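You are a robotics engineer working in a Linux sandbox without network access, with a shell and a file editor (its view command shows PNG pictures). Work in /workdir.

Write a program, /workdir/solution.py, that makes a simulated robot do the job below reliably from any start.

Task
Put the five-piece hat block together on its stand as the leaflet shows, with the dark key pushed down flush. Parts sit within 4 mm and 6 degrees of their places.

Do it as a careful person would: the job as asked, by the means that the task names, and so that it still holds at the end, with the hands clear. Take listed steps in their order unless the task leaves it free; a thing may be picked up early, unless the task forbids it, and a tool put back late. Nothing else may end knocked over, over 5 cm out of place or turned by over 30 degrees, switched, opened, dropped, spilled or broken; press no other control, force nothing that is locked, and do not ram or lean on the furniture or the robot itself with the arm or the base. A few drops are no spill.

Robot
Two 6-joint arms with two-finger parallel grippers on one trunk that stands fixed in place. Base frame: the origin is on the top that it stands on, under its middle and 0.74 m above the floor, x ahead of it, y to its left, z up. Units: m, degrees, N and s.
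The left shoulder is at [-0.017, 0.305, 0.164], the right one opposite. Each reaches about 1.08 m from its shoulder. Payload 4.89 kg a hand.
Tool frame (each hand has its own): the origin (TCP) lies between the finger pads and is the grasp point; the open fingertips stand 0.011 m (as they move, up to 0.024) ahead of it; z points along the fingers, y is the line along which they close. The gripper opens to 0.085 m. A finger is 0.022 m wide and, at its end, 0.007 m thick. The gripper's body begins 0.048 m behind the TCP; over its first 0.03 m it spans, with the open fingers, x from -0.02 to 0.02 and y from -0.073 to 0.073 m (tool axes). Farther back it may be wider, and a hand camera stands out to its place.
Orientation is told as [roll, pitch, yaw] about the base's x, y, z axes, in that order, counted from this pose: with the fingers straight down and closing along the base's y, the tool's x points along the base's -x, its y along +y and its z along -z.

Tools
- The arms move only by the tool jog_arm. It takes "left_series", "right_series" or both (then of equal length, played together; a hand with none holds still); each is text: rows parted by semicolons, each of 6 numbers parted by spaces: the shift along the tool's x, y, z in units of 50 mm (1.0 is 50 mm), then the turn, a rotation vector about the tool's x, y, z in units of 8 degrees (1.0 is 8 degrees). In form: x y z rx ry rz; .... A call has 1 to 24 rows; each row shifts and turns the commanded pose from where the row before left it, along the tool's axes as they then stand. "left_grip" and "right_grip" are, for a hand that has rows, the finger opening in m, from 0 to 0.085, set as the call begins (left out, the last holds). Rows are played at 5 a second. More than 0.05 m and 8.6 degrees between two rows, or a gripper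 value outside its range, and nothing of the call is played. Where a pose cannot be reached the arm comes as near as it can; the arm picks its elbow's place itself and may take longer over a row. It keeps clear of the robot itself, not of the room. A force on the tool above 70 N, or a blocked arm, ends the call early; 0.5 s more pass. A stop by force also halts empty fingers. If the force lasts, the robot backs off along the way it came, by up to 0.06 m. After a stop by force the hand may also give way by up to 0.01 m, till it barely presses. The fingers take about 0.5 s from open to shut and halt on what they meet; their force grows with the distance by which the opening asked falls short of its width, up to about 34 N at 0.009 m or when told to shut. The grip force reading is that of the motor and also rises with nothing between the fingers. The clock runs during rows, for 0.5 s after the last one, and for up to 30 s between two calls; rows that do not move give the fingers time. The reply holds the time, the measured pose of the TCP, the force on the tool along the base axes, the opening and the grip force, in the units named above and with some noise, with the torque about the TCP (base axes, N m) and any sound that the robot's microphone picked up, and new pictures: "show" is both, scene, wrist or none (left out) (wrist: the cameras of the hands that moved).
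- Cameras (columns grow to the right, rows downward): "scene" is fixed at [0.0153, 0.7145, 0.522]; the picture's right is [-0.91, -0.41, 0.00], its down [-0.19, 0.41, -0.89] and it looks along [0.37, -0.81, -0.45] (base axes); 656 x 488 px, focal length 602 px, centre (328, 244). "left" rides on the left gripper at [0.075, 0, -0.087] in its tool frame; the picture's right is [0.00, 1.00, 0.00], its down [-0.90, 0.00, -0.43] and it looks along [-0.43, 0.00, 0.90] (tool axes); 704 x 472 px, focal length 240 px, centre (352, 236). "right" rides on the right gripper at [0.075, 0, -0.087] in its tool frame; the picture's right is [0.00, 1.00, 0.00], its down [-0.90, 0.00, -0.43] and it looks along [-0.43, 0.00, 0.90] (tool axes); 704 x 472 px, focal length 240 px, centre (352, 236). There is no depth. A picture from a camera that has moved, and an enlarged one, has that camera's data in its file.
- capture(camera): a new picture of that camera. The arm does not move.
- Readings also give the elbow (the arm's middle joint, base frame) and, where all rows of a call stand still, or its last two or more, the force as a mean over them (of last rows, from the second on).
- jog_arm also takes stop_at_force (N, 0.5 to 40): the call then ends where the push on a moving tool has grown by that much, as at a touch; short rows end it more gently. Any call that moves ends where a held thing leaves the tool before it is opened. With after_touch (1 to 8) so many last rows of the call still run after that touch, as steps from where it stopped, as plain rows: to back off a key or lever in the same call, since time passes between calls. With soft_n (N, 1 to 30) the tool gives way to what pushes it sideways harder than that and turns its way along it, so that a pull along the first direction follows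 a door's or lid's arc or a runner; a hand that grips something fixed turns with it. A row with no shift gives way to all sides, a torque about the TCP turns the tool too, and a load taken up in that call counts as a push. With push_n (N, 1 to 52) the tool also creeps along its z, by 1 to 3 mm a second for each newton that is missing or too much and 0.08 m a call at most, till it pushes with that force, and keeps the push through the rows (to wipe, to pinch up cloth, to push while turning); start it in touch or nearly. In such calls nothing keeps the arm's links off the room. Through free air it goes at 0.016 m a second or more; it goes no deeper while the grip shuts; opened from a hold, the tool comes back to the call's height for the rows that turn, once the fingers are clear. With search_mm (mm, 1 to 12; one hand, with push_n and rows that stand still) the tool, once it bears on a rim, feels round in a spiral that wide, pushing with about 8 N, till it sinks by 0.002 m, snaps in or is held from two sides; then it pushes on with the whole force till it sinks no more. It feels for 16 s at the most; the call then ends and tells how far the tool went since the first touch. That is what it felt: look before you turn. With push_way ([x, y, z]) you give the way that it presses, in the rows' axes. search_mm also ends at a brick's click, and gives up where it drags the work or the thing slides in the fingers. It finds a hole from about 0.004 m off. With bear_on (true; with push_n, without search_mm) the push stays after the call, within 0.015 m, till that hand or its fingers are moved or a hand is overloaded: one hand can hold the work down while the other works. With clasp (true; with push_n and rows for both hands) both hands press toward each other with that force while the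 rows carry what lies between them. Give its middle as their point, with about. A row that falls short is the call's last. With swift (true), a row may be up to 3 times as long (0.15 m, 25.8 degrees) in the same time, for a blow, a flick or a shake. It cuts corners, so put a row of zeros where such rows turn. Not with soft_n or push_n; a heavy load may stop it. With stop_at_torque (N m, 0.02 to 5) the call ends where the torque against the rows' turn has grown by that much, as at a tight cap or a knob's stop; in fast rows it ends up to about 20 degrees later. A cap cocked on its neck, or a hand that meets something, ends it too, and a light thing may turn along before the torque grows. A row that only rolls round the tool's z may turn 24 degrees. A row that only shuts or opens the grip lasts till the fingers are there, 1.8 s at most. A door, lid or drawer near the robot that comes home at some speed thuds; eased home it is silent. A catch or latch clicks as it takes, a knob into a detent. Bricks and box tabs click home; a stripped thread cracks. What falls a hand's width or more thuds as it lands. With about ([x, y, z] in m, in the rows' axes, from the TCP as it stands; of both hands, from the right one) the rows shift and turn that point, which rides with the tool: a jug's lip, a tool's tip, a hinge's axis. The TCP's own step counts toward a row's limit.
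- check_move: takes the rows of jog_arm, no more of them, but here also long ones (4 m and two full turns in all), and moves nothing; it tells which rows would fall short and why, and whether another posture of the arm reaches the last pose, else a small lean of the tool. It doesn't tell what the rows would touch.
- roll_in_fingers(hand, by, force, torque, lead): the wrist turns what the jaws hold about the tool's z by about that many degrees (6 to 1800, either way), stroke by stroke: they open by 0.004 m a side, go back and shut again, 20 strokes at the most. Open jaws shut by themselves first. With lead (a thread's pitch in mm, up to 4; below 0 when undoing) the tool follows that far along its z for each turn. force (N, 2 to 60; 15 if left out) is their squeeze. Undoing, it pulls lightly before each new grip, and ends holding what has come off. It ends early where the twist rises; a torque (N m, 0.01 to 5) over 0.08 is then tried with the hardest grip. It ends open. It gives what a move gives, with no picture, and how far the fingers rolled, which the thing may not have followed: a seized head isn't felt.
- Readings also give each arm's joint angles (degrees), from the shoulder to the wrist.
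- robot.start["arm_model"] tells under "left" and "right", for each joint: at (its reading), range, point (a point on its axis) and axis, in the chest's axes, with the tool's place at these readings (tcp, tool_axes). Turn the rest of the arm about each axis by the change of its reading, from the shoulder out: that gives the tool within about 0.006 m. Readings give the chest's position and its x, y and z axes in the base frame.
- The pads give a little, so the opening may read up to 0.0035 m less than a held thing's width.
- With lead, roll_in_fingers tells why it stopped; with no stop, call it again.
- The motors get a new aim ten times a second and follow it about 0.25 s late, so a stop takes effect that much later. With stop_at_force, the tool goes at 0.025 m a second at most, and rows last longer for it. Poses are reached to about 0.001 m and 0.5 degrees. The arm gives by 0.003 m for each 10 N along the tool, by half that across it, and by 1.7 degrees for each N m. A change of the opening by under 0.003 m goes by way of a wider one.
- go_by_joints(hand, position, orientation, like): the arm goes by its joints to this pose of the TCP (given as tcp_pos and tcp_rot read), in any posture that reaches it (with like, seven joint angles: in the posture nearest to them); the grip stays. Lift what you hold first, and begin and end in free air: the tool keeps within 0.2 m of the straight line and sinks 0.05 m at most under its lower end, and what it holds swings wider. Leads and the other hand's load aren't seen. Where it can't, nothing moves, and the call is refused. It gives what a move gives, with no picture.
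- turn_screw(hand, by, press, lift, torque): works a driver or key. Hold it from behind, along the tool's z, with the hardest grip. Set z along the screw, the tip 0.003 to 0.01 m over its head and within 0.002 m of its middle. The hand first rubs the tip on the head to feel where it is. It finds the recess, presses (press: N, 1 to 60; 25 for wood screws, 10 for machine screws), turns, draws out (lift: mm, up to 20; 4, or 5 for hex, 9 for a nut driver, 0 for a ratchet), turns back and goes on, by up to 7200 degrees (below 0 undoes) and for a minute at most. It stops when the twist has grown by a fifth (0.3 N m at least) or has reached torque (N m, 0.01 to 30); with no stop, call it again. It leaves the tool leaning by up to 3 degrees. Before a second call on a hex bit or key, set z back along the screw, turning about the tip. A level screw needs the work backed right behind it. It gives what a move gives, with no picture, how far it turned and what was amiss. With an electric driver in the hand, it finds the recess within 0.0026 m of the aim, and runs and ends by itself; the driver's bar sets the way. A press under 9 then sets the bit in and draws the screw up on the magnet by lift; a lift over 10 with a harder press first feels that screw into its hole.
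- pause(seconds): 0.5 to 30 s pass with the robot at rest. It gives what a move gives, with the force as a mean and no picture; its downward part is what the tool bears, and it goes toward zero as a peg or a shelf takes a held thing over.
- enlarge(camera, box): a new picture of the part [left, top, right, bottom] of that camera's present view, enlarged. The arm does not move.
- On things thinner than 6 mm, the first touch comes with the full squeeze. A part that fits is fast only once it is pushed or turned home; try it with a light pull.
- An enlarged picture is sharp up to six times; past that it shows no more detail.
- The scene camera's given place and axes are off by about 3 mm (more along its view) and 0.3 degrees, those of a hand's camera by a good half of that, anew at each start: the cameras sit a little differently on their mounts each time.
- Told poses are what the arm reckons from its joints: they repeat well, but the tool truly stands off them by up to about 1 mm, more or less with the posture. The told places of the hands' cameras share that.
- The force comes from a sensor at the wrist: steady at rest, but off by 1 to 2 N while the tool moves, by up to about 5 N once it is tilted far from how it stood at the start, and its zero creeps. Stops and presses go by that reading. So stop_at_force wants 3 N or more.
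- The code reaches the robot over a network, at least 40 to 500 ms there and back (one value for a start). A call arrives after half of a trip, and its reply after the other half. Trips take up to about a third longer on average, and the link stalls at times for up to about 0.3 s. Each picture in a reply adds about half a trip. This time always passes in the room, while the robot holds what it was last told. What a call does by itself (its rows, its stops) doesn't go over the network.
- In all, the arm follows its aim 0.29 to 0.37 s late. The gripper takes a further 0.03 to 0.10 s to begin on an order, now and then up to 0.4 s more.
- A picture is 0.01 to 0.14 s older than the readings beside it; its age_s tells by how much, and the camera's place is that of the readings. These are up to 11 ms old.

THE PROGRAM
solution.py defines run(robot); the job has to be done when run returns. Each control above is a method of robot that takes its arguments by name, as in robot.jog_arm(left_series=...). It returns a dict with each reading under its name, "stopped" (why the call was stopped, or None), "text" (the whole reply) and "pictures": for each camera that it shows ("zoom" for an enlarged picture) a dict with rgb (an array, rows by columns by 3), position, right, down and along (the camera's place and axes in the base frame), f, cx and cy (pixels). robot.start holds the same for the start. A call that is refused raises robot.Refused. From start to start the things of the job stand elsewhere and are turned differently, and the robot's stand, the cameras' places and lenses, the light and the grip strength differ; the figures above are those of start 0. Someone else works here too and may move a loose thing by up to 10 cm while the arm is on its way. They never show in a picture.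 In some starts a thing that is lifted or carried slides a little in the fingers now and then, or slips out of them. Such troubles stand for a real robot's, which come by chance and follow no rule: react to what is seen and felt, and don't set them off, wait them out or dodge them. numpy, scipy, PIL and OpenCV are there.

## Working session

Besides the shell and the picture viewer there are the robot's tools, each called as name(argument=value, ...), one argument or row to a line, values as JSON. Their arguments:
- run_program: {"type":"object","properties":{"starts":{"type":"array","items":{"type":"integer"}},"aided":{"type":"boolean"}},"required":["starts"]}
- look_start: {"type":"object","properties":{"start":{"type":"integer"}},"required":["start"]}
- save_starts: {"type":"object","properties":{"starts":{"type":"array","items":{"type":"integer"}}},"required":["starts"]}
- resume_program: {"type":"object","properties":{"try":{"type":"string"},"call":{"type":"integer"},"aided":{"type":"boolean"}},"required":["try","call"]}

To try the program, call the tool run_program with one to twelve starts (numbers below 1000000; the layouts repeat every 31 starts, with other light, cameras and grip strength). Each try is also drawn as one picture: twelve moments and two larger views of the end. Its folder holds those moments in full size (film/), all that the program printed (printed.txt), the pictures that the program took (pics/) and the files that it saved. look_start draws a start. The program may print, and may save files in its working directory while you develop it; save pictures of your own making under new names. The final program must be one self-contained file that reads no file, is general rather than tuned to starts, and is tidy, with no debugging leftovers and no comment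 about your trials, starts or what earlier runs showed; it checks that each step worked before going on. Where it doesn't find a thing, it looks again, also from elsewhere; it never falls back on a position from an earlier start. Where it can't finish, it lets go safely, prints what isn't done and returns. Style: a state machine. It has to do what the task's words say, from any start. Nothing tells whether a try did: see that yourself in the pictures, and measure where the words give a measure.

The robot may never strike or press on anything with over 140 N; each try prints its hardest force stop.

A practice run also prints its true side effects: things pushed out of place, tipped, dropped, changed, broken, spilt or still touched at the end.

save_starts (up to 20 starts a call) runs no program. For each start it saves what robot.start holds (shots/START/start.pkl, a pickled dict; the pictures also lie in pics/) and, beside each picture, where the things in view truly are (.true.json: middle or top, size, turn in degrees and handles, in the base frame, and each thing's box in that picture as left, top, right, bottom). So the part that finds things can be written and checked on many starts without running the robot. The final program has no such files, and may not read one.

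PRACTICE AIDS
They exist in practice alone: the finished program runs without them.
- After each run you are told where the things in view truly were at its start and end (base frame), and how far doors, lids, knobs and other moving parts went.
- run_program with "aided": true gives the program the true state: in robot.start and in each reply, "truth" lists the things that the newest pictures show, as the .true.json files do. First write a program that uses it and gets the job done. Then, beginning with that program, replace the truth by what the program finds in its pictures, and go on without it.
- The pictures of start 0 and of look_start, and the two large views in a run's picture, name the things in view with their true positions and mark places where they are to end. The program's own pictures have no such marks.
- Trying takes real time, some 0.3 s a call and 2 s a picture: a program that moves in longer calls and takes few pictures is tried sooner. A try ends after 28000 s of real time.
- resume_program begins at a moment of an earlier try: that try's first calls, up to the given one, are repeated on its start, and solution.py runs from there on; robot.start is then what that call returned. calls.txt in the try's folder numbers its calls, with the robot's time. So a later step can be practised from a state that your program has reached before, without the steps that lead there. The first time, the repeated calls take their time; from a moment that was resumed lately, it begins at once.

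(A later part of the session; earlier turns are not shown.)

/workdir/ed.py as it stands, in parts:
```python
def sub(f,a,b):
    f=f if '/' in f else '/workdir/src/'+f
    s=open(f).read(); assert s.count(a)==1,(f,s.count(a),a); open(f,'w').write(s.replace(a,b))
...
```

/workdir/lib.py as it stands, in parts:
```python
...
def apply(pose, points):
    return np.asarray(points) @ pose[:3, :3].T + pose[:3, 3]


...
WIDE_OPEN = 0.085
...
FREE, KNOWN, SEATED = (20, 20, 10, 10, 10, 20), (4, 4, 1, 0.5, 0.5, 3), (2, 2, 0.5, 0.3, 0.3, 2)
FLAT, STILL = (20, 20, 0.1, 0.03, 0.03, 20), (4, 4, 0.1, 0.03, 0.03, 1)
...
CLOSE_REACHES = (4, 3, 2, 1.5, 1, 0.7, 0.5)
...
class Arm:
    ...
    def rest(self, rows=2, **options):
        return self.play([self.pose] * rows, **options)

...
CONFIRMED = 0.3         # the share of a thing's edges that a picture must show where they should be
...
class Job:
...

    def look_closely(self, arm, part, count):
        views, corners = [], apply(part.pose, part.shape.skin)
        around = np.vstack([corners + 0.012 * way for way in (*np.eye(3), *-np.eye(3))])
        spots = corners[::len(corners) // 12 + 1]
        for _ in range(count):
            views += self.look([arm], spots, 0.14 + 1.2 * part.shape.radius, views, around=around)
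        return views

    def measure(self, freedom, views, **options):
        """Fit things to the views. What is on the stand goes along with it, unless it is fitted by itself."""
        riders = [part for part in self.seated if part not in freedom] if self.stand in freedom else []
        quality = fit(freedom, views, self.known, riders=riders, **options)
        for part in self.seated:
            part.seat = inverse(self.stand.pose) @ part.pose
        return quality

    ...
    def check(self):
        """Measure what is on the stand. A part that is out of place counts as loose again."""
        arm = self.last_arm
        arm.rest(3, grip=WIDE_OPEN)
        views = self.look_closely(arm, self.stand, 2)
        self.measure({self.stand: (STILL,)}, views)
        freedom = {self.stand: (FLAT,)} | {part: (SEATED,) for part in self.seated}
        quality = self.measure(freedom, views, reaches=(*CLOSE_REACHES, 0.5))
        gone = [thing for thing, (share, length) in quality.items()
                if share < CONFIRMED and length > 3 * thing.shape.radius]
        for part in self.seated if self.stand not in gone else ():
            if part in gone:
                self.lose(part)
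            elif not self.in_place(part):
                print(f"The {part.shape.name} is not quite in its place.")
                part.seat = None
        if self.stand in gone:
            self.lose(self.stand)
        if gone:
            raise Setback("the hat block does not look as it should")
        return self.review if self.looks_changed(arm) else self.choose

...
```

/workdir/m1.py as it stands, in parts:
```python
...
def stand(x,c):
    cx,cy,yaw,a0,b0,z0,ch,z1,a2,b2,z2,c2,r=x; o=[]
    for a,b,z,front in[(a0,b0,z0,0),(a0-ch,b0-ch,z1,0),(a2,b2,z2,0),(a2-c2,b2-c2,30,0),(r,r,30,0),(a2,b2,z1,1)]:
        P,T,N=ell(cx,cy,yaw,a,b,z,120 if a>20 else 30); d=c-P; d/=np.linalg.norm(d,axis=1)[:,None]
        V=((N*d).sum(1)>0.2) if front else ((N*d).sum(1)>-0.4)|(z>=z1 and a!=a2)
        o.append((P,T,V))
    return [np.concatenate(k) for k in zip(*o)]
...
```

```bash
cd /workdir && cat src/f_cell.py && cat dev/log.py && cat lg.sh
```

```text
# ---------------------------------------------------------------------------------------------
# Moving
# ---------------------------------------------------------------------------------------------

# The joint angles of an arm that waits, folded up high.
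OWN_SIDE, TURNED_BACK = (-45, 0, 30, 30, 90, 0), (80, -15, 50, 35, 90, 0)


class Setback(Exception):
    """A step did not work. The state machine goes on from what it then sees."""


class Arm:
    """One arm's latest readings, what it holds, and its calls to the robot."""

    def __init__(self, robot, hand):
        self.robot, self.hand, self.model = robot, hand, Kinematics(hand)
        self.focal = robot.start["pictures"][hand]["f"]
        self.mount = np.eye(4)  # how its camera sits off the told place
        self.load = None        # the part in the fingers
        self.grasp = None       # its pose in the tool frame
        self.misses = []        # the poses at which it has tried in vain to take or push a part
        self.detours = []       # the routes round things that have been found for it
        self.read(robot.start)

    def read(self, reply):
        self.pose = pose_of(reply[f"{self.hand}_tcp_pos"]) @ turn("xyz", *reply[f"{self.hand}_tcp_rot"]) @ FINGERS_DOWN
        self.joints = np.delete(np.array(reply[f"{self.hand}_joint angles"], float), 2)
        self.width = float(np.clip(reply[f"{self.hand}_width"], 0, WIDE_OPEN))
        self.force = np.array(reply[f"{self.hand}_contact_force"], float)
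        if self.load:
            self.load.pose = self.pose @ self.grasp

    def misses_near(self, pose):
        return sum(np.less(gap(pose, miss), (0.015, 15)).all() for miss in self.misses)

    def balls(self, bulky=False):
        links = [part[0] for part in self.model.body(self.joints, bulky)]
        return np.vstack([*links, carried_balls(self.pose, hand_balls(self.width))[0]])

    @contextmanager
    def supposed_at(self, joints):
        """For the time being, think of the arm as being at these joint angles."""
        real = self.joints, self.pose
        self.joints, self.pose = joints, self.model.tool(joints)[0]
        try:
            yield
        finally:
            self.joints, self.pose = real

    def rows_to(self, poses):
        steps = [inverse(a) @ b for a, b in zip([self.pose, *poses], poses)]
        rows = [twist_between(np.eye(4), step) / np.repeat([0.05, np.radians(8)], 3) for step in steps]
        return "; ".join(" ".join(f"{value:.5f}" for value in row) for row in rows)

    def play(self, poses, grip=None, **options):
        """Go through the poses, one a row. Returns why the robot stopped early, if it did."""
        if grip is not None:
            options[f"{self.hand}_grip"] = float(np.clip(grip, 0, WIDE_OPEN))
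        for first in range(0, len(poses), 24):
            reply = self.robot.jog_arm(**{f"{self.hand}_series": self.rows_to(poses[first:first + 24])}, **options)
            self.read(reply)
            if reply["stopped"]:
                return reply["stopped"]
            distance, angle = gap(self.pose, poses[first:first + 24][-1])
            if "push_n" not in options and (distance > 0.012 or angle > 3):
                return "the arm fell short"
        return None

    def line(self, goal, step=0.02, **options):
        distance, angle = gap(self.pose, goal)
        return self.play(straight(self.pose, goal, int(max(distance / step, angle / 4)) + 1), **options)

    def rise(self, height):
        """Lift the hand straight up till all of it is above the height."""
        lift = height - lowest_of(carried_balls(self.pose, hand_balls(self.width)))
        if lift > 0.005:
            self.line(shift(z=lift) @ self.pose, step=0.035)

    def rest(self, rows=2, **options):
        return self.play([self.pose] * rows, **options)

    def settle(self, goal):
        """Take out the last fraction of a millimetre."""
        for _ in range(3):
            distance, angle = gap(self.pose, goal)
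            if distance < 0.25 * MM and angle < 0.15:
                return
            if self.line(goal, step=0.005):
                raise Setback(f"the {self.hand} arm could not get to its pose")

    def travel(self, route):
        """Follow a list of joint waypoints, easing in and out of each leg."""
        pace = 0.6 if self.load else 1.0
        for start, end in zip(route, route[1:]):
            poses = self.model.tool(np.linspace(start, end, 25))
            distance, angle = np.max([gap(a, b) for a, b in zip(poses, poses[1:])], 0) * 24
            rows = int(max(distance / 0.038, angle / 6, np.abs(end - start).max() / 8) / pace) + 3
            speed = np.minimum(np.minimum(np.arange(1, rows + 1), np.arange(rows, 0, -1)), 3)
            stopped = self.play(list(self.model.tool(start + np.outer(np.cumsum(speed) / speed.sum(), end - start))))
            if stopped:
                raise Setback(f"the {self.hand} arm was stopped on its way: {stopped}")


class Cell:
    """Both arms and the things on the table: plans motions that keep clear, and takes pictures."""

    def __init__(self, robot):
        self.robot = robot
        self.arms = [Arm(robot, hand) for hand in HANDS]
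        self.things = []
        self.ceiling = 0.28     # the height below which unknown things may stand
        self.random = np.random.default_rng(0)

    def other(self, arm):
        return self.arms[self.arms[0] is arm]

    def besides(self, part):
        """The things whose places are known, but for the part."""
        return [thing for thing in self.things if thing is not part and thing.pose is not None]

    def is_free(self, arm, joints, slack=0.015, width=None, holding=None, touching=(), resting_on=None):
        """Whether the arm keeps clear of everything at these rows of joint angles.

        slack: the distance kept by hand and load; holding: (part, grasp) in place of the present
        load; touching: parts that the hand may touch; resting_on: things that the load may touch,
        in which case it may touch the table too and keeps no distance from the rest.
        """
        joints = np.atleast_2d(joints)
        if not arm.model.allows(joints).all():
            return False
        part, grasp = holding or (arm.load, arm.grasp)
        tools = arm.model.tool(joints)
        _, upper, outer = arm.model.body(joints)
        bulk = np.concatenate(arm.model.body(joints, bulky=True), 1)
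        hand = carried_balls(tools, hand_balls(arm.width if width is None else width))
        load = carried_balls(tools @ grasp, np.pad(part.shape.skin, ((0, 0), (0, 1)))) if part else hand[:, :0]
        links, ends, skin = bulk.reshape(-1, 4), hand.reshape(-1, 4), load.reshape(-1, 4)
        if resting_on is None:
            ends = np.vstack([ends, skin])
        if lowest_of(ends) < self.ceiling + slack or lowest_of(outer) < self.ceiling + 0.025:
            return False
        for thing in self.besides(part):
            if thing not in touching and thing.distance(ends[:, :3], ends[:, 3], slack) < slack:
                return False
            if resting_on is not None and thing not in resting_on and thing.distance(skin[:, :3], within=0) < -0.002:
                return False
            nearest = thing.distance(links[:, :3], links[:, 3], 0.006)
            if nearest < 0.006 and nearest < self.shoulder_gap(arm, thing):
                return False

        other = self.other(arm).balls(bulky=True)
        fixed, spare = np.vstack([MAST, other]), np.clip(slack - 0.004, 0.003, 0.011)
        if ball_gap(np.concatenate([upper, outer], 1).reshape(-1, 4), MAST) < spare or ball_gap(links, other) < spare:
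            return False
        if ball_gap(ends, fixed) < spare + 0.005 or (part and ball_gap(skin, fixed) < 0):
            return False
        front = np.concatenate([hand, load], 1)
        return all(ball_gap(front[k], bulk[k, :TRUNK_BALLS]) > spare
                   and ball_gap(outer[k, -8:], np.vstack([bulk[k, :TRUNK_BALLS - 3], upper[k]])) > 0.012
                   and ball_gap(front[k], np.vstack([upper[k], outer[k, :9]])) > 0.012
                   for k in range(0, len(joints), 2))

    @staticmethod
    def shoulder_gap(arm, thing):
        """How near the shoulder is to a thing now; it may always stay that near."""
        root, upper, _ = arm.model.body(arm.joints, bulky=True)
        balls = np.vstack([root[0], upper[0, :2]])
        return thing.distance(balls[:, :3], balls[:, 3], 0.01) - 0.3 * MM

    def line_is_free(self, arm, start, end, **how):
        distance, angle = gap(start, end)
        joints = arm.model.joints([start, *straight(start, end, int(max(distance / 0.01, angle / 3)) + 1)])
        return np.abs(np.diff(joints, axis=0)).max() < 15 and self.is_free(arm, joints, **how)

    def leg_is_free(self, arm, start, end, **how):
        if not np.isfinite([start, end]).all():
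            return False
        steps = int(max(gap(*arm.model.tool([start, end]))[0] / 0.012, np.abs(end - start).max() / 3)) + 2
        rows = np.linspace(start, end, steps)[1:]       # wherever the arm is, it may leave
        return self.is_free(arm, rows[::-5], **how) and self.is_free(arm, rows, **how)

    def backed_off(self, arm, pose, way, distances, **how):
        """The nearest of some poses along a line at which the arm is in free air, or None."""
        for distance in distances:
            if self.is_free(arm, arm.model.joints(pose_of(way * distance) @ pose), **how):
                return pose_of(way * distance) @ pose
        return None

    def route(self, arm, goal, start=None, **how):
        """Joint waypoints that lead to the goal without touching anything, or None."""
        start = arm.joints if start is None else start
        ends = arm.model.tool([start, goal])
        if not self.is_free(arm, goal, **how) or self.base_turn(arm, start[0], goal[0]) != goal[0]:
            return None
        lowest = 0 if arm.load or "holding" in how else 0.2
        ways = [[start, goal]] if ends[:, 2, 3].min() >= lowest else []
        for height in max(lowest, ends[:, 2, 3].max()) + np.array([0, 0.03, 0.06, 0.1, 0.16, 0.25]):
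            raised = arm.model.joints([shift(z=height - end[2, 3]) @ end for end in ends])
            ways.append([start, *raised, goal])
        for way in arm.detours[::-1]:
            if np.abs([way[0] - start, way[-1] - goal]).max() < 20:
                ways.append([start, *way[1:-1], goal])
        for way in ways:
            way = [start] + [b for a, b in zip(way, way[1:]) if not np.abs(b - a).max() < 0.05]
            if all(self.leg_is_free(arm, a, b, **how) for a, b in zip(way, way[1:])):
                return way
        return self.detour(arm, start, goal, **how) if self.is_free(arm, start, **how) else None

    def detour(self, arm, start, goal, **how):
        """A route found by growing a tree of free legs from either end till the two meet, or None."""
        trees = [[start]], [[goal]]
        for k in range(80):
            own, opposite = trees[k % 2], trees[1 - k % 2]
            target = start + (goal - start) * self.random.random()
            target += self.random.normal((0, -8, -10, -10, 0, 0), (12, 20, 25, 25, 15, 20))
            branch = min(own, key=lambda branch: np.linalg.norm(branch[-1] - target))
            leg = target - branch[-1]
            tip = branch[-1] + leg * min(1, self.random.uniform(10, 60) / np.abs(leg).max())
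            if self.leg_is_free(arm, branch[-1], tip, **how):
                own.append([*branch, tip])
                meeting = min(opposite, key=lambda branch: np.linalg.norm(branch[-1] - tip))
                if self.leg_is_free(arm, tip, meeting[-1], **how):
                    arm.detours.append(self.shortened(arm, (own[-1] + meeting[::-1])[::-1 if k % 2 else 1], **how))
                    return arm.detours[-1]
        return None

    def shortened(self, arm, way, **how):
        """The route without the waypoints that it can do without."""
        for k in range(len(way) - 1, 1, -1):
            if self.leg_is_free(arm, way[0], way[k], **how):
                return [way[0], *self.shortened(arm, way[k:], **how)]
        return way if len(way) < 3 else [way[0], *self.shortened(arm, way[1:], **how)]

    def go(self, arm, pose):
        """Travel to a pose in free air, with less room to spare only where it has to be."""
        for slack in (0.015, 0.008, 0.003):
            route = self.route(arm, arm.model.joints(pose)[0], slack=slack)
            if route:
                return arm.travel(route)
        raise Setback(f"the {arm.hand} arm has no free way")

    def base_turn(self, arm, start, goal):
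        """The angle nearest to the goal to which the first joint can turn before the shoulder meets something."""
        turning = np.linspace([start, 0, 0, 0, 0, 0], [goal, 0, 0, 0, 0, 0], int(abs(goal - start)) + 2)
        shoulder = arm.model.body(turning, bulky=True)[1][:, :1]
        for thing in self.besides(arm.load):
            if thing.distance(shoulder[:, 0, :3], shoulder[:, 0, 3]) < 0.006:
                least = min(0.006, self.shoulder_gap(arm, thing))
                free = [thing.distance(ball[:, :3], ball[:, 3]) > least for ball in shoulder[:len(turning)]]
                turning = turning[:max(1, [*free, False].index(False))]
        return turning[-1, 0]

    def berth(self, arm, posture=OWN_SIDE):
        """The waiting posture, with the first joint turned as far toward it as there is room."""
        base = arm.joints[0]
        beyond = 3 * np.sign(posture[0] - base)
        turned = self.base_turn(arm, base, posture[0] + beyond) - beyond
        return np.array([np.clip(turned, *sorted((base, posture[0]))), *posture[1:]], float)

    def work_free(self, arm):
        """Ease an arm that is too close to something for any route to the nearest free posture."""
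        if not self.is_free(arm, arm.joints, slack=0.002):
            nearby = arm.joints + self.random.normal(size=(400, 6)) * np.linspace(0.5, 8, 400)[:, None]
            goal = next((joints for joints in nearby if self.is_free(arm, joints, slack=0.008)), None)
            if goal is not None:
                arm.line(arm.model.tool(goal)[0], step=0.005, stop_at_force=6)

    def park(self, arm, berth=None):
        """Take the arm to a berth; the other arm makes way if it has to."""
        berth = self.berth(arm) if berth is None else berth
        self.work_free(arm)
        for mover, goal in ((arm, berth), (self.other(arm), self.berth(self.other(arm))), (arm, berth)):
            if np.abs(arm.joints - berth).max() < 2:
                return
            route = self.route(mover, goal, slack=0.008) or self.route(mover, goal, slack=0.002)
            if route:
                mover.travel(route)

    def robot_balls(self, without_camera_of=None):
        return np.vstack([MAST, *(arm.balls()[:-2 if arm is without_camera_of else None] for arm in self.arms)])

    def picture(self, arm, around=None):
        """A view from the arm's camera: the whole picture, or an enlargement round some points."""
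        balls = self.robot_balls(arm)
        if around is None:
            return View(self.robot.capture(camera=arm.hand)["pictures"][arm.hand], balls, arm.hand, arm.mount)
        local = apply(inverse(arm.pose @ CAMERA), around)
        pixels = (HAND_PICTURE / 2 + arm.focal * local[:, :2] / local[:, 2:].clip(0.02)).clip(0, HAND_PICTURE)
        half = np.array([4 / 3, 1]) * max(45, (np.ptp(pixels, axis=0) / 2 * (3 / 4, 1)).max() + 8)
        half = np.minimum(half, HAND_PICTURE / 2)
        middle = ((pixels.min(0) + pixels.max(0)) / 2).clip(half, HAND_PICTURE - half)
        box = [int(value) for value in (*(middle - half), *(middle + half))]
        return View(self.robot.enlarge(camera=arm.hand, box=box)["pictures"]["zoom"], balls, arm.hand, arm.mount)

    def viewpoint(self, arm, spots, distance, earlier, keep_base=False):
        """A route to where the arm's camera sees the spots well and from a new side, and its merit."""
        count = 6000 if keep_base else 1200
        dip, bearing, roll = np.radians(self.random.uniform((35, 0, 0), (90, 360, 360), (count, 3))).T
        forward = -np.stack([np.cos(dip) * np.cos(bearing), np.cos(dip) * np.sin(bearing), np.sin(dip)], 1)
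        right = unit(np.cross(forward, np.stack([np.cos(roll), np.sin(roll), 0 * roll], 1)))
        cameras = np.tile(np.eye(4), (count, 1, 1))
        aims = spots[self.random.integers(len(spots), size=count)]
        eyes = aims - forward * distance * self.random.uniform(0.9, 1.4, (count, 1))
        cameras[:, :3] = np.stack([right, np.cross(forward, right), forward, eyes], 2)
        joints = arm.model.joints(cameras @ turn("x", -16) @ inverse(CAMERA))
        joints = joints[arm.model.allows(joints)]
        if keep_base:
            joints = joints[(np.abs(joints[:, 0] - arm.joints[0]) < 8) & (np.abs(joints[:, 1]) < 42)]
            joints[:, 0] = arm.joints[0]
        tools = arm.model.tool(joints)
        joints = joints[tools[:, 2, 2] < -0.55]
        cameras = arm.model.tool(joints) @ CAMERA

        offsets = spots - cameras[:, None, :3, 3]
        local, rays = offsets @ cameras[:, :3, :3], unit(offsets)
        across, down, depth = np.moveaxis(local, -1, 0)
        merit = np.minimum(1, distance / np.linalg.norm(offsets, axis=2)) ** 2 * (-rays[..., 2] / 0.8).clip(0, 1)
        merit *= (np.abs(across) < 1.2 * depth) & (down > -0.85 * depth) & (down < 0.08 * depth)    # above the fingers
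        for view in earlier:
            apart = np.degrees(np.arccos(dot(rays, unit(spots - view.eye)).clip(-1, 1)))
            worth = view.shows(spots) * np.minimum(1, distance / np.linalg.norm(spots - view.eye, axis=1)) ** 2
            merit *= 1 - worth * (1 - 0.65 * np.minimum(1, apart / 45))
        effort = 1 + np.abs(joints - arm.joints) @ (2, 1, 1, 1, 1, 0.7) / 900
        ranked = []
        for k in np.argsort(-merit.sum(1) / effort)[:250]:
            if len(ranked) < 25 and self.is_free(arm, joints[k], slack=0.03):
                eye = cameras[k, :3, 3]
                balls = np.vstack([MAST, self.other(arm).balls(), *(part[0] for part in arm.model.body(joints[k])[:2])])
                along = (rays[k] @ (balls[:, :3] - eye).T).clip(0, np.linalg.norm(offsets[k], axis=1)[:, None])
                nearest = eye + along[..., None] * rays[k][:, None]
                hidden = (np.linalg.norm(nearest - balls[:, :3], axis=2) < balls[:, 3]).any(1)
                for thing in self.besides(None):
                    if thing.distance(spots) > 0:
                        hidden |= thing.hides(spots, eye)
                ranked.append((-merit[k, ~hidden].sum() / effort[k], k))
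        for worth, k in sorted(ranked):
            route = self.route(arm, joints[k]) if worth < 0 else None
            if route:
                return route, -worth
        return None, 0
# ---- dev logging
import pickle,time,functools,warnings
warnings.filterwarnings('ignore',message='Gimbal')
LOG=[]; FITS=[]; T0=time.time()
def _wrap(owner,name,after,before=None):
    f=getattr(owner,name) if not isinstance(owner,dict) else owner[name]
    @functools.wraps(f)
    def g(*a,**k):
        b=before(*a,**k) if before else None
        r=f(*a,**k); after(r,b,*a,**k); return r
    owner.__setitem__(name,g) if isinstance(owner,dict) else setattr(owner,name,g)
def _v(r,b,self,picture,balls,hand,mount): self.index=len(LOG); LOG.append((dict(picture,mount=mount),balls))
_wrap(View,'__init__',_v)
def P(T):
    e=Rotation.from_matrix(T[:3,:3]).as_euler('xyz',degrees=True)
    return '(%.1f %.1f %.1f|%.1f %.1f %.1f)'%(*(T[:3,3]*1000),*e)
OUT=open('log.txt','w')
def say(*a): print(*a,file=OUT,flush=True)
QUIET=[0]
def _fb(freedom,views,others=(),*a,**k): return [p.pose for p in freedom],[(o.shape.name,o.pose) for o in others if o not in freedom]
def _f(r,b,freedom,views,others=(),*a,**k):
    if QUIET[0]==2: CONF.extend('%s%.2f/%.1f'%(p.shape.name[:3],r[p][0],r[p][1]/p.shape.radius) for p in r if r[p][1]>2*p.shape.radius)
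    if QUIET[0]: return
    FITS.append(dict(views=[v.index for v in views],parts=[(p.shape.name,s,p.pose,freedom[p]) for p,s in zip(freedom,b[0])],others=b[1],k={n:v for n,v in k.items() if n!='riders'}))
    say('  fit#%d'%(len(FITS)-1),[v.index for v in views])
    for p,s in zip(freedom,b[0]):
        d=twist_between(s,p.pose,p.shape.centre)
        say('     %-6s q%.2f/%.2f'%(p.shape.name[:6],*r[p]),P(p.pose),'c',(p.centre*1000).round(1),'d',(d[:3]*1000).round(1),np.degrees(d[3:]).round(1))
_wrap(globals(),'fit',_f,_fb)
def _sb(*a,**k): QUIET[0]=1; return time.process_time()
def _s(r,b,self,shape,*a):
    QUIET[0]=0; say('  search',shape.name,len(self.views),None if r[0] is None else '%s %s m%.2f'%(P(r[0]),(apply(r[0],shape.centre)*1000).round(),r[1]),'%.1fs'%(time.process_time()-b))
_wrap(Search,'best',_s,_sb)
def _sl(r,b,part,tool,view,others):
    QUIET[0]=0; d=twist_between(inverse(tool)@part.pose,inverse(tool)@r,apply(inverse(part.pose),tool[:3,3]))
    if np.abs(d[:3]).max()>0.002 or np.abs(d[3:]).max()>0.03: say('  SLID',(d[:3]*1000).round(1),np.degrees(d[3:]).round(1),'%.1fs'%(time.process_time()-b))
_wrap(globals(),'slid_pose',_sl,_sb)
_fit=fit
def _cb(self,views): QUIET[0]=2; CONF.clear(); FITS.append(dict(views=[v.index for v in views],parts=[],others=[(o.shape.name,o.pose) for o in self.known],k={}))
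def _c(r,b,*a): QUIET[0]=0; say('  confirm#%d'%(len(FITS)-1),[t.shape.name for t in r],' '.join(CONF))
CONF=[]
_wrap(Job,'unseen',_c,_cb)
_print=print
def print(*a,**k):
    _print(*a,**k)
    if not k: say('!!',*a)
def _p(r,b,self,poses,grip=None,**o):
    if r or o or grip is not None: say('    play',self.hand,len(poses),o,'' if grip is None else 'grip %.3f'%grip,'->',r,'tcp',(self.pose[:3,3]*1000).round(1),'miss',((self.pose[:3,3]-poses[-1][:3,3])*1000).round(1),'F',self.force,'w',self.width)
_wrap(Arm,'play',_p)
def _pl(r,b,cell,arm,part,goals,*a): say('  plan',arm.hand,part.shape.name,len(goals),None if r is None else ('seat' if r.seat is not None else 'spot',P(r.pick),P(r.goal),'cost %.1f'%r.cost,r.opening),'%.1fs'%(time.process_time()-b))
_wrap(globals(),'plan_transfer',_pl,lambda *a:time.process_time())
for _n in [n for n in 'look_again review find prepare choose approach take carry put release press check recover finish tip_up shove drag'.split() if hasattr(Job,n)]:
    _wrap(Job,_n,lambda *a,**k:None,lambda self,_n=_n:say('== %s  real %.0fs cpu %.0fs'%(_n,time.time()-T0,time.process_time())))
CALLS=[]
class Spy:
    def __init__(s,robot): s._r=robot; s.start=robot.start; s.Refused=robot.Refused; CALLS.append(('start',{},s._slim(robot.start)))
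    def _slim(s,r):
        r=dict(r); r.pop('text',None)
        r['pictures']={c:dict(p,rgb=cv2.imencode('.png',p['rgb'])[1]) for c,p in r.get('pictures',{}).items()}
        return r
    def __getattr__(s,name):
        def call(**k):
            try: r=getattr(s._r,name)(**k)
            except s.Refused as e: CALLS.append((name,k,str(e))); raise
            CALLS.append((name,k,s._slim(r)))
            if isinstance(r,dict) and r.get('sound'): say('    sound at call',len(CALLS)-1,r['sound'])
            return r
        return call
def _pp(r,b,self,poses,grip=None,**o):
    if r and 'as much as was asked' not in r: say('    call',len(CALLS)-1,'joints',self.joints)
_wrap(Arm,'play',_pp)
def _mark(self,n):
    t=self.transfer
    say('   at call',len(CALLS)-1)
    if n=='tip_up': say('TIP',t.arm.hand,t.side,t.lag,t.part.pose.round(5).tolist())
for _n in 'tip_up drag shove take put press recover choose'.split():
    _wrap(Job,_n,lambda *a,**k:None,lambda self,_n=_n:_mark(self,_n))
_run=run
def run(robot):
    try: _run(Spy(robot))
    except Exception:
        import traceback; say(traceback.format_exc()); _print('CRASH',traceback.format_exc()[-150:])
    finally:
        for p,b in LOG: p['rgb']=cv2.imencode('.png',p['rgb'])[1]
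        pickle.dump((LOG,FITS),open('views.pkl','wb')); pickle.dump(CALLS,open('calls.pkl','wb'))

def _cal(r,b,self,views): say('  mounts',*[(twist_between(np.eye(4),a.mount)*np.repeat([1000,57.3],3)).round(1) for a in self.cell.arms])
_wrap(Job,'calibrate',_cal)
#!/bin/bash
sed -e 's/stopped in row \([0-9]*\) ([a-z]* hand): the force on the tool changed by as much as was asked; the commanded pose now lies on the row.s line, as far along as the tool got/TOUCH@\1/' -e "s/'stop_at_force'/saf/" -e 's/ c \[[^]]*\]//' -e 's/  */ /g' runs/$1/log.txt
```

```bash
cd /workdir && cat src/g_plan.py
```

```text
# ---------------------------------------------------------------------------------------------
# Choosing how to take a part and put it down
# ---------------------------------------------------------------------------------------------

def pinch(point, heading, thickness, cost, roll=0):
    """A place where the fingers may pinch a part: the frame between them and its thickness there (given in mm)."""
    return pose_of(np.array(point) * MM) @ turn("zy", heading, roll) @ FINGERS_DOWN, thickness * MM, cost


BOTH_WAYS = (0, 180)
PINCHES = {
    PEG: [*(pinch((0, 0, z), heading, 16, cost) for z, cost in ((35, 0), (41, 1)) for heading in range(0, 360, 30)),
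          *(pinch((0, 0, z), heading, 16, 0) for z in (30, 24, 18) for heading in range(0, 360, 90)),
          *(pinch((0, y, 24), 90 + way, 48, 9, roll) for y in (0, -5, 5) for way in BOTH_WAYS for roll in (90, -90))],
    COLLAR: [pinch((101 * cos, 87 * sin, z), np.degrees(np.arctan2(101 * sin, 87 * cos)) + 90 + way, 12,
                   cost + abs(cos) / 2)
             for cos, sin, _ in oval(1, 1, 0, 12) for way in BOTH_WAYS for z, cost in ((15, 0), (19, 3))],
    SHORT: [pinch(point, heading + way, thickness, cost) for way in BOTH_WAYS for point, heading, thickness, cost in (
        ((58, 0, 80), 0, 43, 0), ((59, 0, 62), 0, 43, 0.5), ((61.5, 0, 78), 90, 59, 3.5), ((62.5, 0, 56), 90, 61, 3))],
    LONG: [pinch((x, 50, z), way, 56, cost + abs(x) / 4)
           for way in BOTH_WAYS for x in (0, -16, 16) for z, cost in ((71, 0), (78, 1))],
    KEY: [pinch((0, 0, z), heading + way, thickness, cost + extra)
          for way in BOTH_WAYS for z, cost in ((84, 0), (58, 0.5))
          for heading, thickness, extra in ((90, 63, 0), (0, 54, 3))],
}
LEANS = {PEG: (*range(-70, 71, 10), -90, 90), COLLAR: (0,), LONG: range(-40, 41, 10),
         SHORT: range(-110, 111, 10), KEY: range(-110, 111, 10)}
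LIFTS = [UP] + [unit(turn("z", heading)[:3, 0] + slope * UP) for slope in (1.2, 0.4) for heading in range(0, 360, 45)]

# The way into a seat, as offsets (mm) in the seat's frame: it begins in free air, the part is
# aimed at the second point, and it is lowered by touch from the last.
ENTRIES = {
    PEG: [(0, 0, 59), (0, 0, 32), (0, 0, 27)],
    COLLAR: [(0, 0, 50), (0, 0, 16), (0, 0, 9)],
    SHORT: [(-5, 0, 50), (-5, 0, 26), (-4, 0, 3), (0.3, 0, 3)],
    LONG: [(0, 25, 50), (0, 8, 26), (0, 0.4, 21)],
    KEY: [(0, 0, 140), (0, 0, 118), (0, 0, 113)],
}
SET_DOWN = (50, 16, 10)
TABLE_SIDE = 0.5                        # nothing is put farther out than this
LET_GO_ABOVE = {KEY: 0.04}              # the fingers cannot follow it all the way
DEEP_ENOUGH = {PEG: 0.012, KEY: 0.08}   # from this height above its seat it cannot go astray


@dataclass(eq=False)
class Transfer:
    """How one arm takes a part to a seat on the stand, or with no seat to a free spot."""
    arm: Arm
    part: Part
    twin: np.ndarray
    grasp: np.ndarray           # the part's pose in the tool frame
    thickness: float
    goal: np.ndarray
    seat: np.ndarray
    cost: float
    opening: float = None
    hover: np.ndarray = None
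    lifted: np.ndarray = None
    origin: np.ndarray = None
    berth: np.ndarray = None    # where the other arm waits
    given_up: bool = False

    @property
    def pick(self):
        return self.part.pose @ self.twin @ inverse(self.grasp)

    def entry(self, grasp):
        """The tool's poses on the way in."""
        if self.seat is None:
            return [shift(z=height * MM) @ self.goal @ inverse(grasp) for height in SET_DOWN]
        return [self.goal @ pose_of(np.array(offset) * MM) @ inverse(grasp) for offset in ENTRIES[self.part.shape]]


def steepness(tools):
    """How far the fingers are from pointing straight down."""
    return np.degrees(np.arccos(-tools[..., 2, 2].clip(-1, 1)))


def transfers(arm, part, goals):
    """All ways to take the part to one of the goals (pose, seat), the easiest first."""
    shape, options = part.shape, []
    if shape is PEG:    # it is round: roll its frame so that the y axis is level
        part.pose = part.pose @ turn("z", np.degrees(np.arctan2(part.pose[2, 1], part.pose[2, 0])))
    depths = (8, 3, 0) if shape is PEG and 20 < tilt_of(part.pose) < 160 else (8,)  # of the fingertips beyond the pinch
    grips = itertools.product(shape.twins, PINCHES[shape], LEANS[shape], depths)
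    for twin, (frame, thickness, cost), lean, beyond in grips:
        grasp = inverse(frame @ turn("y", lean) @ shift(z=beyond * MM - fingertip(thickness)))
        pick = part.pose @ twin @ inverse(grasp)
        if steepness(pick) > 76 or abs(pick[2, 1]) > (0.35 if shape is PEG else 0.8):
            continue
        fit_for_seat = frame[2, 3] > 0.032 if shape is PEG else abs(lean) <= 30 and frame[2, 3] > shape.height - 0.045
        for goal, seat in goals:
            steep = max(steepness(pick), steepness(goal @ inverse(grasp)))
            if steep < 76 and (seat is None or fit_for_seat):
                effort = cost + steep / 10 + (8 - beyond) / 3 + abs(pick[2, 1]) * (8 if shape is PEG else 4)
                options.append(Transfer(arm, part, twin, grasp, thickness, goal, seat, effort))
    if not options:
        return []
    picks = arm.model.joints([option.pick for option in options])
    places = arm.model.joints([option.goal @ inverse(option.grasp) for option in options])
    margin = np.min([picks - JOINT_LOW, JOINT_HIGH - picks, places - JOINT_LOW, JOINT_HIGH - places], (0, 2))
    for option, pick, place, spare in zip(options, picks, places, margin):
        option.cost += np.abs(pick - place).max() / 100 + np.abs(pick - arm.joints).max() / 400 + max(0, 15 - spare) / 8
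        option.cost += 2 * arm.misses_near(option.pick)
    options = [option for option, spare in zip(options, margin) if spare > 2 and arm.misses_near(option.pick) < 2]
    return sorted(options, key=lambda option: option.cost)


def way_up(cell, arm, pose, part, grasp, width, slack):
    """The pose in free air to which the hand can draw a part that it has just gripped, or None."""
    loaded = {"width": width, "holding": (part, grasp)}
    skin = apply(pose @ grasp, part.shape.skin)
    beneath = [thing for thing in cell.besides(part) if thing.distance(skin) < 0.004]
    for way in LIFTS:
        lifted = cell.backed_off(arm, pose, way, (0.045, 0.08, 0.13, 0.17), slack=slack + 0.004, **loaded)
        start, resting_on = (pose, beneath) if way is UP else (shift(z=0.003) @ pose, ())
        if lifted is not None and cell.line_is_free(arm, start, lifted, slack=0, resting_on=resting_on, **loaded):
            return lifted
    return None


def can_take(cell, option, slack):
    """Whether the hand gets to the part, round it and away with it; if so, notes how."""
    arm, part, pick = option.arm, option.part, option.pick
    near = min(slack, max(part.lowest, 0.0) / 2 + 0.0015) if part.shape in (PEG, COLLAR) else slack
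    if not cell.is_free(arm, arm.model.joints(pick), slack=near, width=option.thickness, touching=[part]):
        return False
    for spare, slant in itertools.product((0.026, 0.014, 0.009), (0, -35, 35)):
        option.opening = min(WIDE_OPEN, option.thickness + spare)
        hand = carried_balls(pick, hand_balls(option.opening))[0]
        if part.distance(hand[:, :3], hand[:, 3]) < 0.0025:
            continue
        back, width = -(pick @ turn("y", slant))[:3, 2], option.opening
        hover = cell.backed_off(arm, pick, back, (0.07, 0.1, 0.14, 0.18), width=width, slack=slack + 0.004)
        if hover is not None and cell.line_is_free(arm, hover, pick, touching=[part], width=width, slack=near):
            option.hover, option.lifted = hover, way_up(cell, arm, pick, part, option.grasp, option.thickness, slack)
            return option.lifted is not None and cell.route(arm, arm.model.joints(hover)[0], width=width, slack=slack)
    return False


def can_put(cell, option, grasp):
    """Whether the hand gets the part into its goal and can let go there."""
    arm, part, entry = option.arm, option.part, option.entry(grasp)
    last = option.goal @ inverse(grasp)
    if option.seat is not None:
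        last = shift(z=LET_GO_ABOVE.get(part.shape, 0.003)) @ last
    elif arm.load:      # it never sits in the fingers quite as was planned
        last = shift(z=0.003) @ last
    fixed = [thing for thing in cell.things if thing.seat is not None or thing.shape in FLAT_ON_TABLE]
    how = {"slack": 0.001, "width": option.thickness + 0.012, "holding": (part, grasp)}
    return (cell.is_free(arm, arm.model.joints(entry[0]), slack=0.01, width=option.thickness, holding=(part, grasp))
            and cell.line_is_free(arm, entry[1], last, resting_on=fixed, **how)
            and cell.line_is_free(arm, entry[0], entry[1], resting_on=fixed, **how)
            and cell.line_is_free(arm, last, last @ shift(z=-0.07), resting_on=cell.things, **how))


def plan_transfer(cell, arm, part, goals, useful=lambda option: True):
    """The easiest transfer that is free from end to end and leads on, or None."""
    options, useless = transfers(arm, part, goals), set()
    for slack in (0.008, 0.003):
        taken, failures = {}, 0
        for option in options:
            if id(option.grasp) not in taken:
                taken[id(option.grasp)] = option if can_take(cell, option, slack) else None
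            first = taken[id(option.grasp)]
            if first is None or id(option.goal) in useless or not can_put(cell, option, option.grasp):
                continue
            option.opening, option.hover, option.lifted = first.opening, first.hover, first.lifted
            lifted, gate = arm.model.joints([option.lifted, option.entry(option.grasp)[0]])
            if cell.route(arm, gate, start=lifted, width=option.thickness, holding=(part, option.grasp), slack=slack):
                if useful(option):
                    return option
                useless.add(id(option.goal))
            failures += 1
            if failures == 10:
                break
    return None


# The stroke that stands a piece up, as (angle, depth in mm) for each row. The depth loads the arm
# like a spring. Past 30 degrees the piece skids on the table, and the hand has to follow briskly.
STROKE = [(0, 5), (0, 9), *((angle, 9) for angle in range(0, 31, 5)), (45, 14), (60, 19), (66, 20)]


@dataclass(eq=False)
class Tipping:
    """How one arm stands up a long piece that lies or leans on its side, and is too wide to be gripped.

    The fingertips press on its upper side, close to its foot, and roll it over the edge below.
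    Angles count from lying flat.
    """
    arm: Arm
    part: Part
    side: int                   # which way round the hand is
    lag: float                  # how far the hand leans toward the crown at first
    opening: float = 0.036
    hover: np.ndarray = None
    berth: np.ndarray = None

    @property
    def sense(self):
        """1 if the piece lies on its flat side, -1 if on its round one."""
        return np.sign(self.part.pose[2, 1])

    @property
    def risen(self):
        return 0 if lies_flat(self.part) else 90 - tilt_of(self.part.pose)

    @property
    def upright(self):
        skid = 0 if self.risen else 0.024
        return pose_of(skid * self.part.pose[:3, 2]) @ self.rolled(90)

    def rolled(self, angle):
        edge = shift(y=0.051 - 0.029 * self.sense)
        return self.part.pose @ edge @ turn("x", self.sense * (self.risen - angle)) @ inverse(edge)

    def tool(self, angle, depth=0.0):
        """The tool's pose when the piece has rolled so far, with the fingertips so deep in its side."""
        angle = max(angle, self.risen)
        x, z = self.side * UP, np.array([0, -self.sense, 0])
        spot = shift(y=0.050 + (0.028 - depth) * self.sense, z=0.0095)
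        corner = shift(x=0.011 * self.side, z=fingertip(self.opening))
        attitude = turn("x", self.sense * (self.lag + 0.58 * angle)) @ pose_of(axes=np.stack([x, np.cross(z, x), z], 1))
        return self.rolled(angle) @ spot @ attitude @ inverse(corner)

    def stroke(self, touch=0.0):
        return [self.tool(angle, touch + depth * MM) for angle, depth in STROKE if not 0 < angle < self.risen]


@dataclass(eq=False)
class Shove:
    """How one arm slides a part over the table from the side, out of a corner or off what props it up."""
    arm: Arm
    part: Part
    way: np.ndarray
    distance: float
    opening: float
    touch: np.ndarray           # the tool's pose as the fingers meet the part
    hover: np.ndarray = None
    berth: np.ndarray = None

    def tool(self, travel):
        return pose_of(self.way * travel) @ self.touch


@dataclass(eq=False)
class Drag:
    """How one arm slides and turns a long piece that lies on its side, with the fingertips pressed on its top."""
    arm: Arm
    part: Part
    twist: np.ndarray
    touch: np.ndarray
    opening: float = 0.08
    hover: np.ndarray = None
    berth: np.ndarray = None

    def stroke(self, start):
        return [nudged(start, self.twist * share, self.part.centre) for share in np.linspace(0, 1, 24)]


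def upward(pose):
    return [shift(z=height) @ pose for height in (0, 0.015, 0.04, 0.07)]


def path_is_free(cell, move, path):
    """Whether the hand can get to the first of these poses and go through the others, and has not done so in vain."""
    joints = move.arm.model.joints(path)
    move.hover = path[0]
    return (move.arm.misses_near(move.hover) < 2
            and cell.is_free(move.arm, joints, slack=0.002, width=move.opening, touching=[move.part])
            and np.abs(np.diff(joints, axis=0)).max() < 30
            and cell.route(move.arm, joints[0], slack=0.008, width=move.opening))


def contact(part, poses, opening):
    """The first of the tool's poses at which the hand, on its way down, would meet the part, or None."""
    descending = carried_balls([shift(z=-0.015 * k) for k in range(4)], hand_balls(opening)).reshape(-1, 4)
    hands = zip(poses, carried_balls(poses, descending))
    return next((pose for pose, hand in hands if part.distance(hand[:, :3], hand[:, 3]) < 0), None)


def first_of(moves):
    return next(filter(None, moves), None)


def plan_roll(cell, arm, part, level=False):
    """A tipping for which there is room, onto a level place if that is asked for, or None."""
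    if part.shape is not LONG or abs(part.pose[2, 0]) > 0.3 or not (lies_flat(part) or 25 < tilt_of(part.pose) < 90):
        return None
    others = [thing for thing in cell.besides(part) if thing.shape is not PIECE_BOARD]
    for lag, side in itertools.product((5, 15, 28), (1, -1)):
        tipping = Tipping(arm, part, side, lag)
        swept = np.vstack([apply(shift(z=0.006) @ pose, LONG.skin) for pose in (tipping.rolled(75), tipping.upright)])
        if tipping.upright[2, 3] > 0.02 or any(thing.distance(swept) < 0.003 for thing in others):
            return None
        ground = ground_under(cell, apply(tipping.upright, LONG.skin))
        if level and (ground is None or abs(tipping.upright[2, 3] - ground) > 0.006):
            return None
        path = [shift(z=0.06) @ tipping.tool(0), *tipping.stroke()]
        if path_is_free(cell, tipping, path + [path[-1] @ shift(z=-back) for back in (0.03, 0.06, 0.09)]):
            return tipping
    return None


def slides(cell, part, gaits=((0.015, 0),)):
    """The twists by which the part could slide, as (room gained, twist), the best first.

    gaits: the steps in which it may go, as (distance, turn).
    """
    raised, others, found = shift(z=0.004) @ part.pose, cell.besides(part), []
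    skin = apply(raised, part.shape.skin)
    limits = [min(0.001, thing.distance(skin) - 0.002) for thing in others]

    def comfort(points):
        level = ground_under(cell, points[points[:, 2] < points[:, 2].min() + 0.012]) is not None
        return room_round(cell, part, points) + 0.03 * level - astray(points).sum()

    axis, before = unit(part.pose[:3, 2 if 45 < tilt_of(part.pose) < 135 else 0] * (1, 1, 0)), comfort(skin)
    headings = range(0, 360, 180 if part.shape is PEG else 30)      # pushed sideways, the peg would roll away
    for heading, (pace, swivel) in itertools.product(headings, gaits):
        for steps in range(1, 11):
            twist = steps * np.r_[apply(turn("z", heading), axis) * pace, np.radians(swivel) * UP]
            moved = apply(nudged(raised, twist, part.centre), part.shape.skin)
            blocked = any(thing.distance(moved) < limit for thing, limit in zip(others, limits))
            if blocked or (astray(moved) > astray(skin) + 0.01).any():
                break
            if steps > 1:
                gain = comfort(moved) - before
                found.append((0.002 * steps + 0.01 * bool(heading % 90) + abs(twist[5]) / 100 - gain, gain, twist))
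    return [slide[1:] for slide in sorted(found, key=lambda slide: slide[0])]


def shove_by(cell, arm, part, twist):
    """A shove of the part that the hand has room for, or None."""
    way, distance = unit(twist[:3]), np.linalg.norm(twist[:3])
    heights = (0.005,) if part.shape is PEG else (0.016, 0.034, 0.054)
    openings = {LONG: (WIDE_OPEN, 0.03, 0), PEG: (0,)}.get(part.shape, (0.03, 0))
    for height, opening, side in itertools.product(heights, openings, (1, -1)):
        place = part.centre * (1, 1, 0) + UP * (part.lowest + height + fingertip(opening))
        axes = np.stack([side * way, side * np.cross(way, UP), -UP], 1)
        touch = contact(part, [pose_of(place - way * back, axes) for back in np.arange(0.14, 0, -0.002)], opening)
        if touch is not None:
            shove = Shove(arm, part, way, distance, opening, touch)
            stroke = map(shove.tool, np.linspace(0, distance, 12))
            path = [*upward(shove.tool(-0.012))[::-1], *stroke, *upward(shove.tool(distance - 0.02))]
            if path_is_free(cell, shove, path):
                return shove
    return None


def plan_shove(cell, arm, part):
    """A shove that leaves more room round the part, or None."""
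    return first_of(shove_by(cell, arm, part, twist) for gain, twist in slides(cell, part) if gain > 0.005)


def drag_by(cell, arm, part, twist):
    """A drag of the piece that the hand has room for, or None."""
    for heading in heading_of(part.pose) + np.array([90, -90]):
        down = pose_of(part.centre) @ turn("z", heading) @ FINGERS_DOWN
        touch = contact(part, [shift(z=height) @ down for height in np.arange(0.09, 0, -0.002)], Drag.opening)
        drag = Drag(arm, part, twist, touch)
        stroke = drag.stroke(touch)
        if path_is_free(cell, drag, [*upward(touch)[::-1], *stroke, *upward(stroke[-1])]):
            return drag
    return None


def plan_tipping(cell, arm, part):
    """The next move in standing up a long piece that lies flat: the roll, or a drag to where it can be rolled."""
    def leads_on(twist):
        with supposing({part: nudged(part.pose, twist, part.centre)}):
            return plan_roll(cell, arm, part, level=True)

    def drags():
        options = slides(cell, part, ((0.015, 0), (0.013, 6), (0.013, -6), (0.005, 10), (0.005, -10)))
        for _, twist in options:
            yield leads_on(twist) and leads_on(0.85 * twist) and drag_by(cell, arm, part, twist)
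        yield plan_roll(cell, arm, part)
        yield from (drag_by(cell, arm, part, twist) for gain, twist in options[:30] if gain > 0.005)

    return plan_roll(cell, arm, part, level=True) or first_of(drags())


def lies_flat(part):
    return part.shape is LONG and abs(part.pose[2, 1]) > 0.97


def from_shoulders(points):
    """How far each point is from the upright axis of the nearer shoulder."""
    return np.hypot(points[:, 0] - SHOULDER[0], np.abs(points[:, 1]) + SHOULDER[1])


def astray(points):
    """How far the points reach out of the working area: at its sides and ends, toward a shoulder or the mast."""
    x, y = points[:, 0], points[:, 1]
    excess = np.abs(y) - TABLE_SIDE, 0.03 - x, x - 0.7, 0.2 - from_shoulders(points), 0.15 - np.hypot(x, y)
    return np.max(excess, 1).clip(0)


def room_round(cell, part, skin):
    """How far these points of the part are from the nearest other thing that stands up from the table."""
    return min(thing.distance(skin, within=0.07) for thing in cell.besides(part) if thing.shape not in BOARDS)


def levelled(axes):
    """The nearest attitude in which one of the three axes is vertical."""
    most = np.abs(axes[2]).argmax()
    return pose_of(axes=Rotation.align_vectors([UP], [axes[:, most] * np.sign(axes[2, most])])[0].as_matrix() @ axes)


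def ground_under(cell, points):
    """The height of the level place that lies under all the points, or None if a board's edge is there."""
    boards = [thing for thing in cell.besides(None) if thing.shape in BOARDS]
    outside = [(np.abs(apply(inverse(board.pose), points)[:, :2]) - board.shape.corners[:, :2].max(0)).max(1)
               for board in boards]
    if any(edge.max() > -0.006 and edge.min() < 0.008 for edge in outside):
        return None
    return BOARD * any(edge.max() < 0 for edge in outside)


def free_spots(cell, part, attitude, count=30):
    """Goals at which the part could rest in this attitude on a level place, with room all round."""
    rest = attitude @ pose_of(-part.shape.centre)
    rest = shift(z=-apply(rest, part.shape.corners)[:, 2].min()) @ rest
    spots = []
    for x, y, heading in cell.random.uniform((0.12, -0.47, 0), (0.62, 0.47, 360), (900, 3)):
        pose = shift(x, y) @ turn("z", heading) @ rest
        corners = apply(pose, part.shape.corners)
        if np.abs(corners[:, 1]).max() > TABLE_SIDE or from_shoulders(corners).min() < 0.225:
            continue
        ground = ground_under(cell, corners[corners[:, 2] < BOARD + 0.002])
        if ground is None:
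            continue
        pose = shift(z=ground) @ pose
        skin = apply(pose, part.shape.skin)
        sockets = [COLLAR_BOARD.solids[-1].distance(apply(inverse(thing.pose), skin)).min()
                   for thing in cell.besides(part) if thing.shape is COLLAR_BOARD]
        room = room_round(cell, part, skin)
        if min([room, *sockets]) > 0.02:
            spots.append((np.linalg.norm(apply(pose, part.shape.centre) - part.centre) / 10 - room, pose))
    spots.sort(key=lambda spot: spot[0] + cell.random.uniform(0, 0.04))
    return [(pose, None) for _, pose in spots[:count]]


@contextmanager
def supposing(poses):
    """For the time being, think of the parts as being at these poses, or as gone."""
    real = {part: (part.pose, part.seat) for part in poses}
    for part, pose in poses.items():
        part.pose, part.seat = pose, None
    try:
        yield
    finally:
        for part, (pose, seat) in real.items():
            part.pose, part.seat = pose, seat
```

```bash
cd /workdir && cat ed.py && python3 - <<'E'
from ed import *
f='src/h_job.py'
sub(f,'''    def look_closely(self, arm, part, count):
        views, corners = [], apply(part.pose, part.shape.skin)
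''','''    def look_closely(self, arm, part, count, earlier=()):
        """The earlier views and so many enlarged new ones of the part."""
        views, corners = list(earlier), apply(part.pose, part.shape.skin)
''')
sub(f,'''        """Measure what is on the stand. A part that is out of place counts as loose again."""
        arm = self.last_arm
        arm.rest(3, grip=WIDE_OPEN)
        views = self.look_closely(arm, self.stand, 2)
        self.measure({self.stand: (STILL,)}, views)
        freedom = {self.stand: (FLAT,)} | {part: (SEATED,) for part in self.seated}
        quality = self.measure(freedom, views, reaches=(*CLOSE_REACHES, 0.5))
        gone = [thing for thing, (share, length) in quality.items()
                if share < CONFIRMED and length > 3 * thing.shape.radius]
''','''        """Measure what is on the stand. A part that is out of place at a second look too counts as loose again."""
        arm, views = self.last_arm, []
        arm.rest(3, grip=WIDE_OPEN)
        for _ in range(2):
            views = self.look_closely(arm, self.stand, 2, views)
            self.measure({self.stand: (STILL,)}, views)
            freedom = {self.stand: (FLAT,)} | {part: (SEATED,) for part in self.seated}
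            quality = self.measure(freedom, views, reaches=(*CLOSE_REACHES, 0.5))
            gone = [thing for thing, (share, length) in quality.items()
                    if share < CONFIRMED and length > 3 * thing.shape.radius]
            if not gone and all(map(self.in_place, self.seated)):
                break
''')
E
python3 build.py dev/log.py && awk 'length>120' src/*.py | head; python3 -m pyflakes lib.py 2>/dev/null | head; cat t2.py | head -60
```

```text
def sub(f,a,b):
    f=f if '/' in f else '/workdir/src/'+f
    s=open(f).read(); assert s.count(a)==1,(f,s.count(a),a); open(f,'w').write(s.replace(a,b))
def between(f,a,b,new):
    """replace from the start of a up to the start of b (b None: the end)"""
    f=f if '/' in f else '/workdir/src/'+f
    s=open(f).read(); assert s.count(a)==1,(f,s.count(a),a); i=s.index(a); j=len(s) if b is None else s.index(b,i+1)
    open(f,'w').write(s[:i]+new+s[j:])
# runs the whole state machine offline: true poses, kinematic robot, seeing stubbed out
import sys,time,os
os.environ['OMP_NUM_THREADS']='1'; os.environ['OPENBLAS_NUM_THREADS']='1'
from ds import *
import fake,lib
FIX=json.load(open('/workdir/fix.json'))
def scene(s):
    T=truth_parts(s)
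    for name,c,e in FIX.get(str(s),[]):
        m=[p for p in T if p.shape.name==name]; p=min(m,key=lambda p:np.linalg.norm(p.centre*1000-c)) if m else None
        if p is None or np.linalg.norm(p.centre*1000-c)>30: p=Part(SHAPES[name]); T.append(p)
        else: c=p.centre*1000
        R=turn('xyz',*e); p.pose=pose_of(np.array(c)/1000-apply(R,p.shape.centre))@R
    for p in T:
        if p.shape in (SHORT,LONG,KEY,PEG) and p.lowest<0: p.pose=shift(z=-p.lowest)@p.pose
    return T
class V:
    def __init__(s,arm): s.eye=(arm.pose@CAMERA)[:3,3]
    def shows(s,p): return np.ones(len(p),bool)
def stub(m):
    m.fit=lambda freedom,*a,**k:{p:(0.8,1.0) for p in freedom}
    m.Cell.picture=lambda self,arm,around=None:V(arm)
    m.slid_pose=lambda part,*a:part.pose
stub(lib)
def trial(s,T=None):
    robot=fake.Fake(s); job=Job(robot); job.calibrated=True; cell=job.cell; T=T or scene(s); robot.job=job; out=[]
    for th in cell.things:
        m=[p for p in T if p.shape is th.shape]
        if m: th.pose=m[0].pose; T.remove(m[0])
    if job.leaflet.pose is None: job.leaflet.pose=shift(0.6,0.06)
    job.parts=[p for p in job.parts if p.pose is not None]; cell.things=[p for p in cell.things if p.pose is not None]
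    for arm in cell.arms: arm.rise(0.33)
    take=job.take
    def t():
        tr=job.transfer; out.append('%s:%s%s%.0f'%(tr.part.shape.name[:3],tr.arm.hand[0],'' if tr.seat is not None else '*' if tilt_of(tr.goal)<5 else '~',tr.cost)); return take()
    tip=job.tip_up
    def tp():
        tr=job.transfer; out.append('tip:%s'%tr.arm.hand[0]); tr.arm.play([tr.tool(0,-.03),*tr.stroke()]); tr.arm.line(tr.arm.pose@shift(z=-.09)); tr.part.pose=tr.upright; return job.choose
    job.tip_up=tp
    def sh():
        tr=job.transfer; out.append('shove'); tr.part.pose=pose_of(tr.way*tr.distance)@tr.part.pose; return job.choose
    job.shove=sh
    def dr():
        tr=job.transfer; out.append('drag'); tr.part.pose=nudged(tr.part.pose,tr.twist,tr.part.centre); return job.choose
    job.drag=dr
    job.take=t; lib.print=lambda *a:out.append('['+' '.join(map(str,a))[:60]+']') if 'together' not in a[0] else None
    t0=time.time(); job.run(); print(s,' '.join(out),'%.0fs %d calls'%(time.time()-t0,robot.calls),flush=True); return job
if __name__=='__main__':
    for s in map(int,sys.argv[1:]) if sys.argv[1:] else range(31): trial(s)
```

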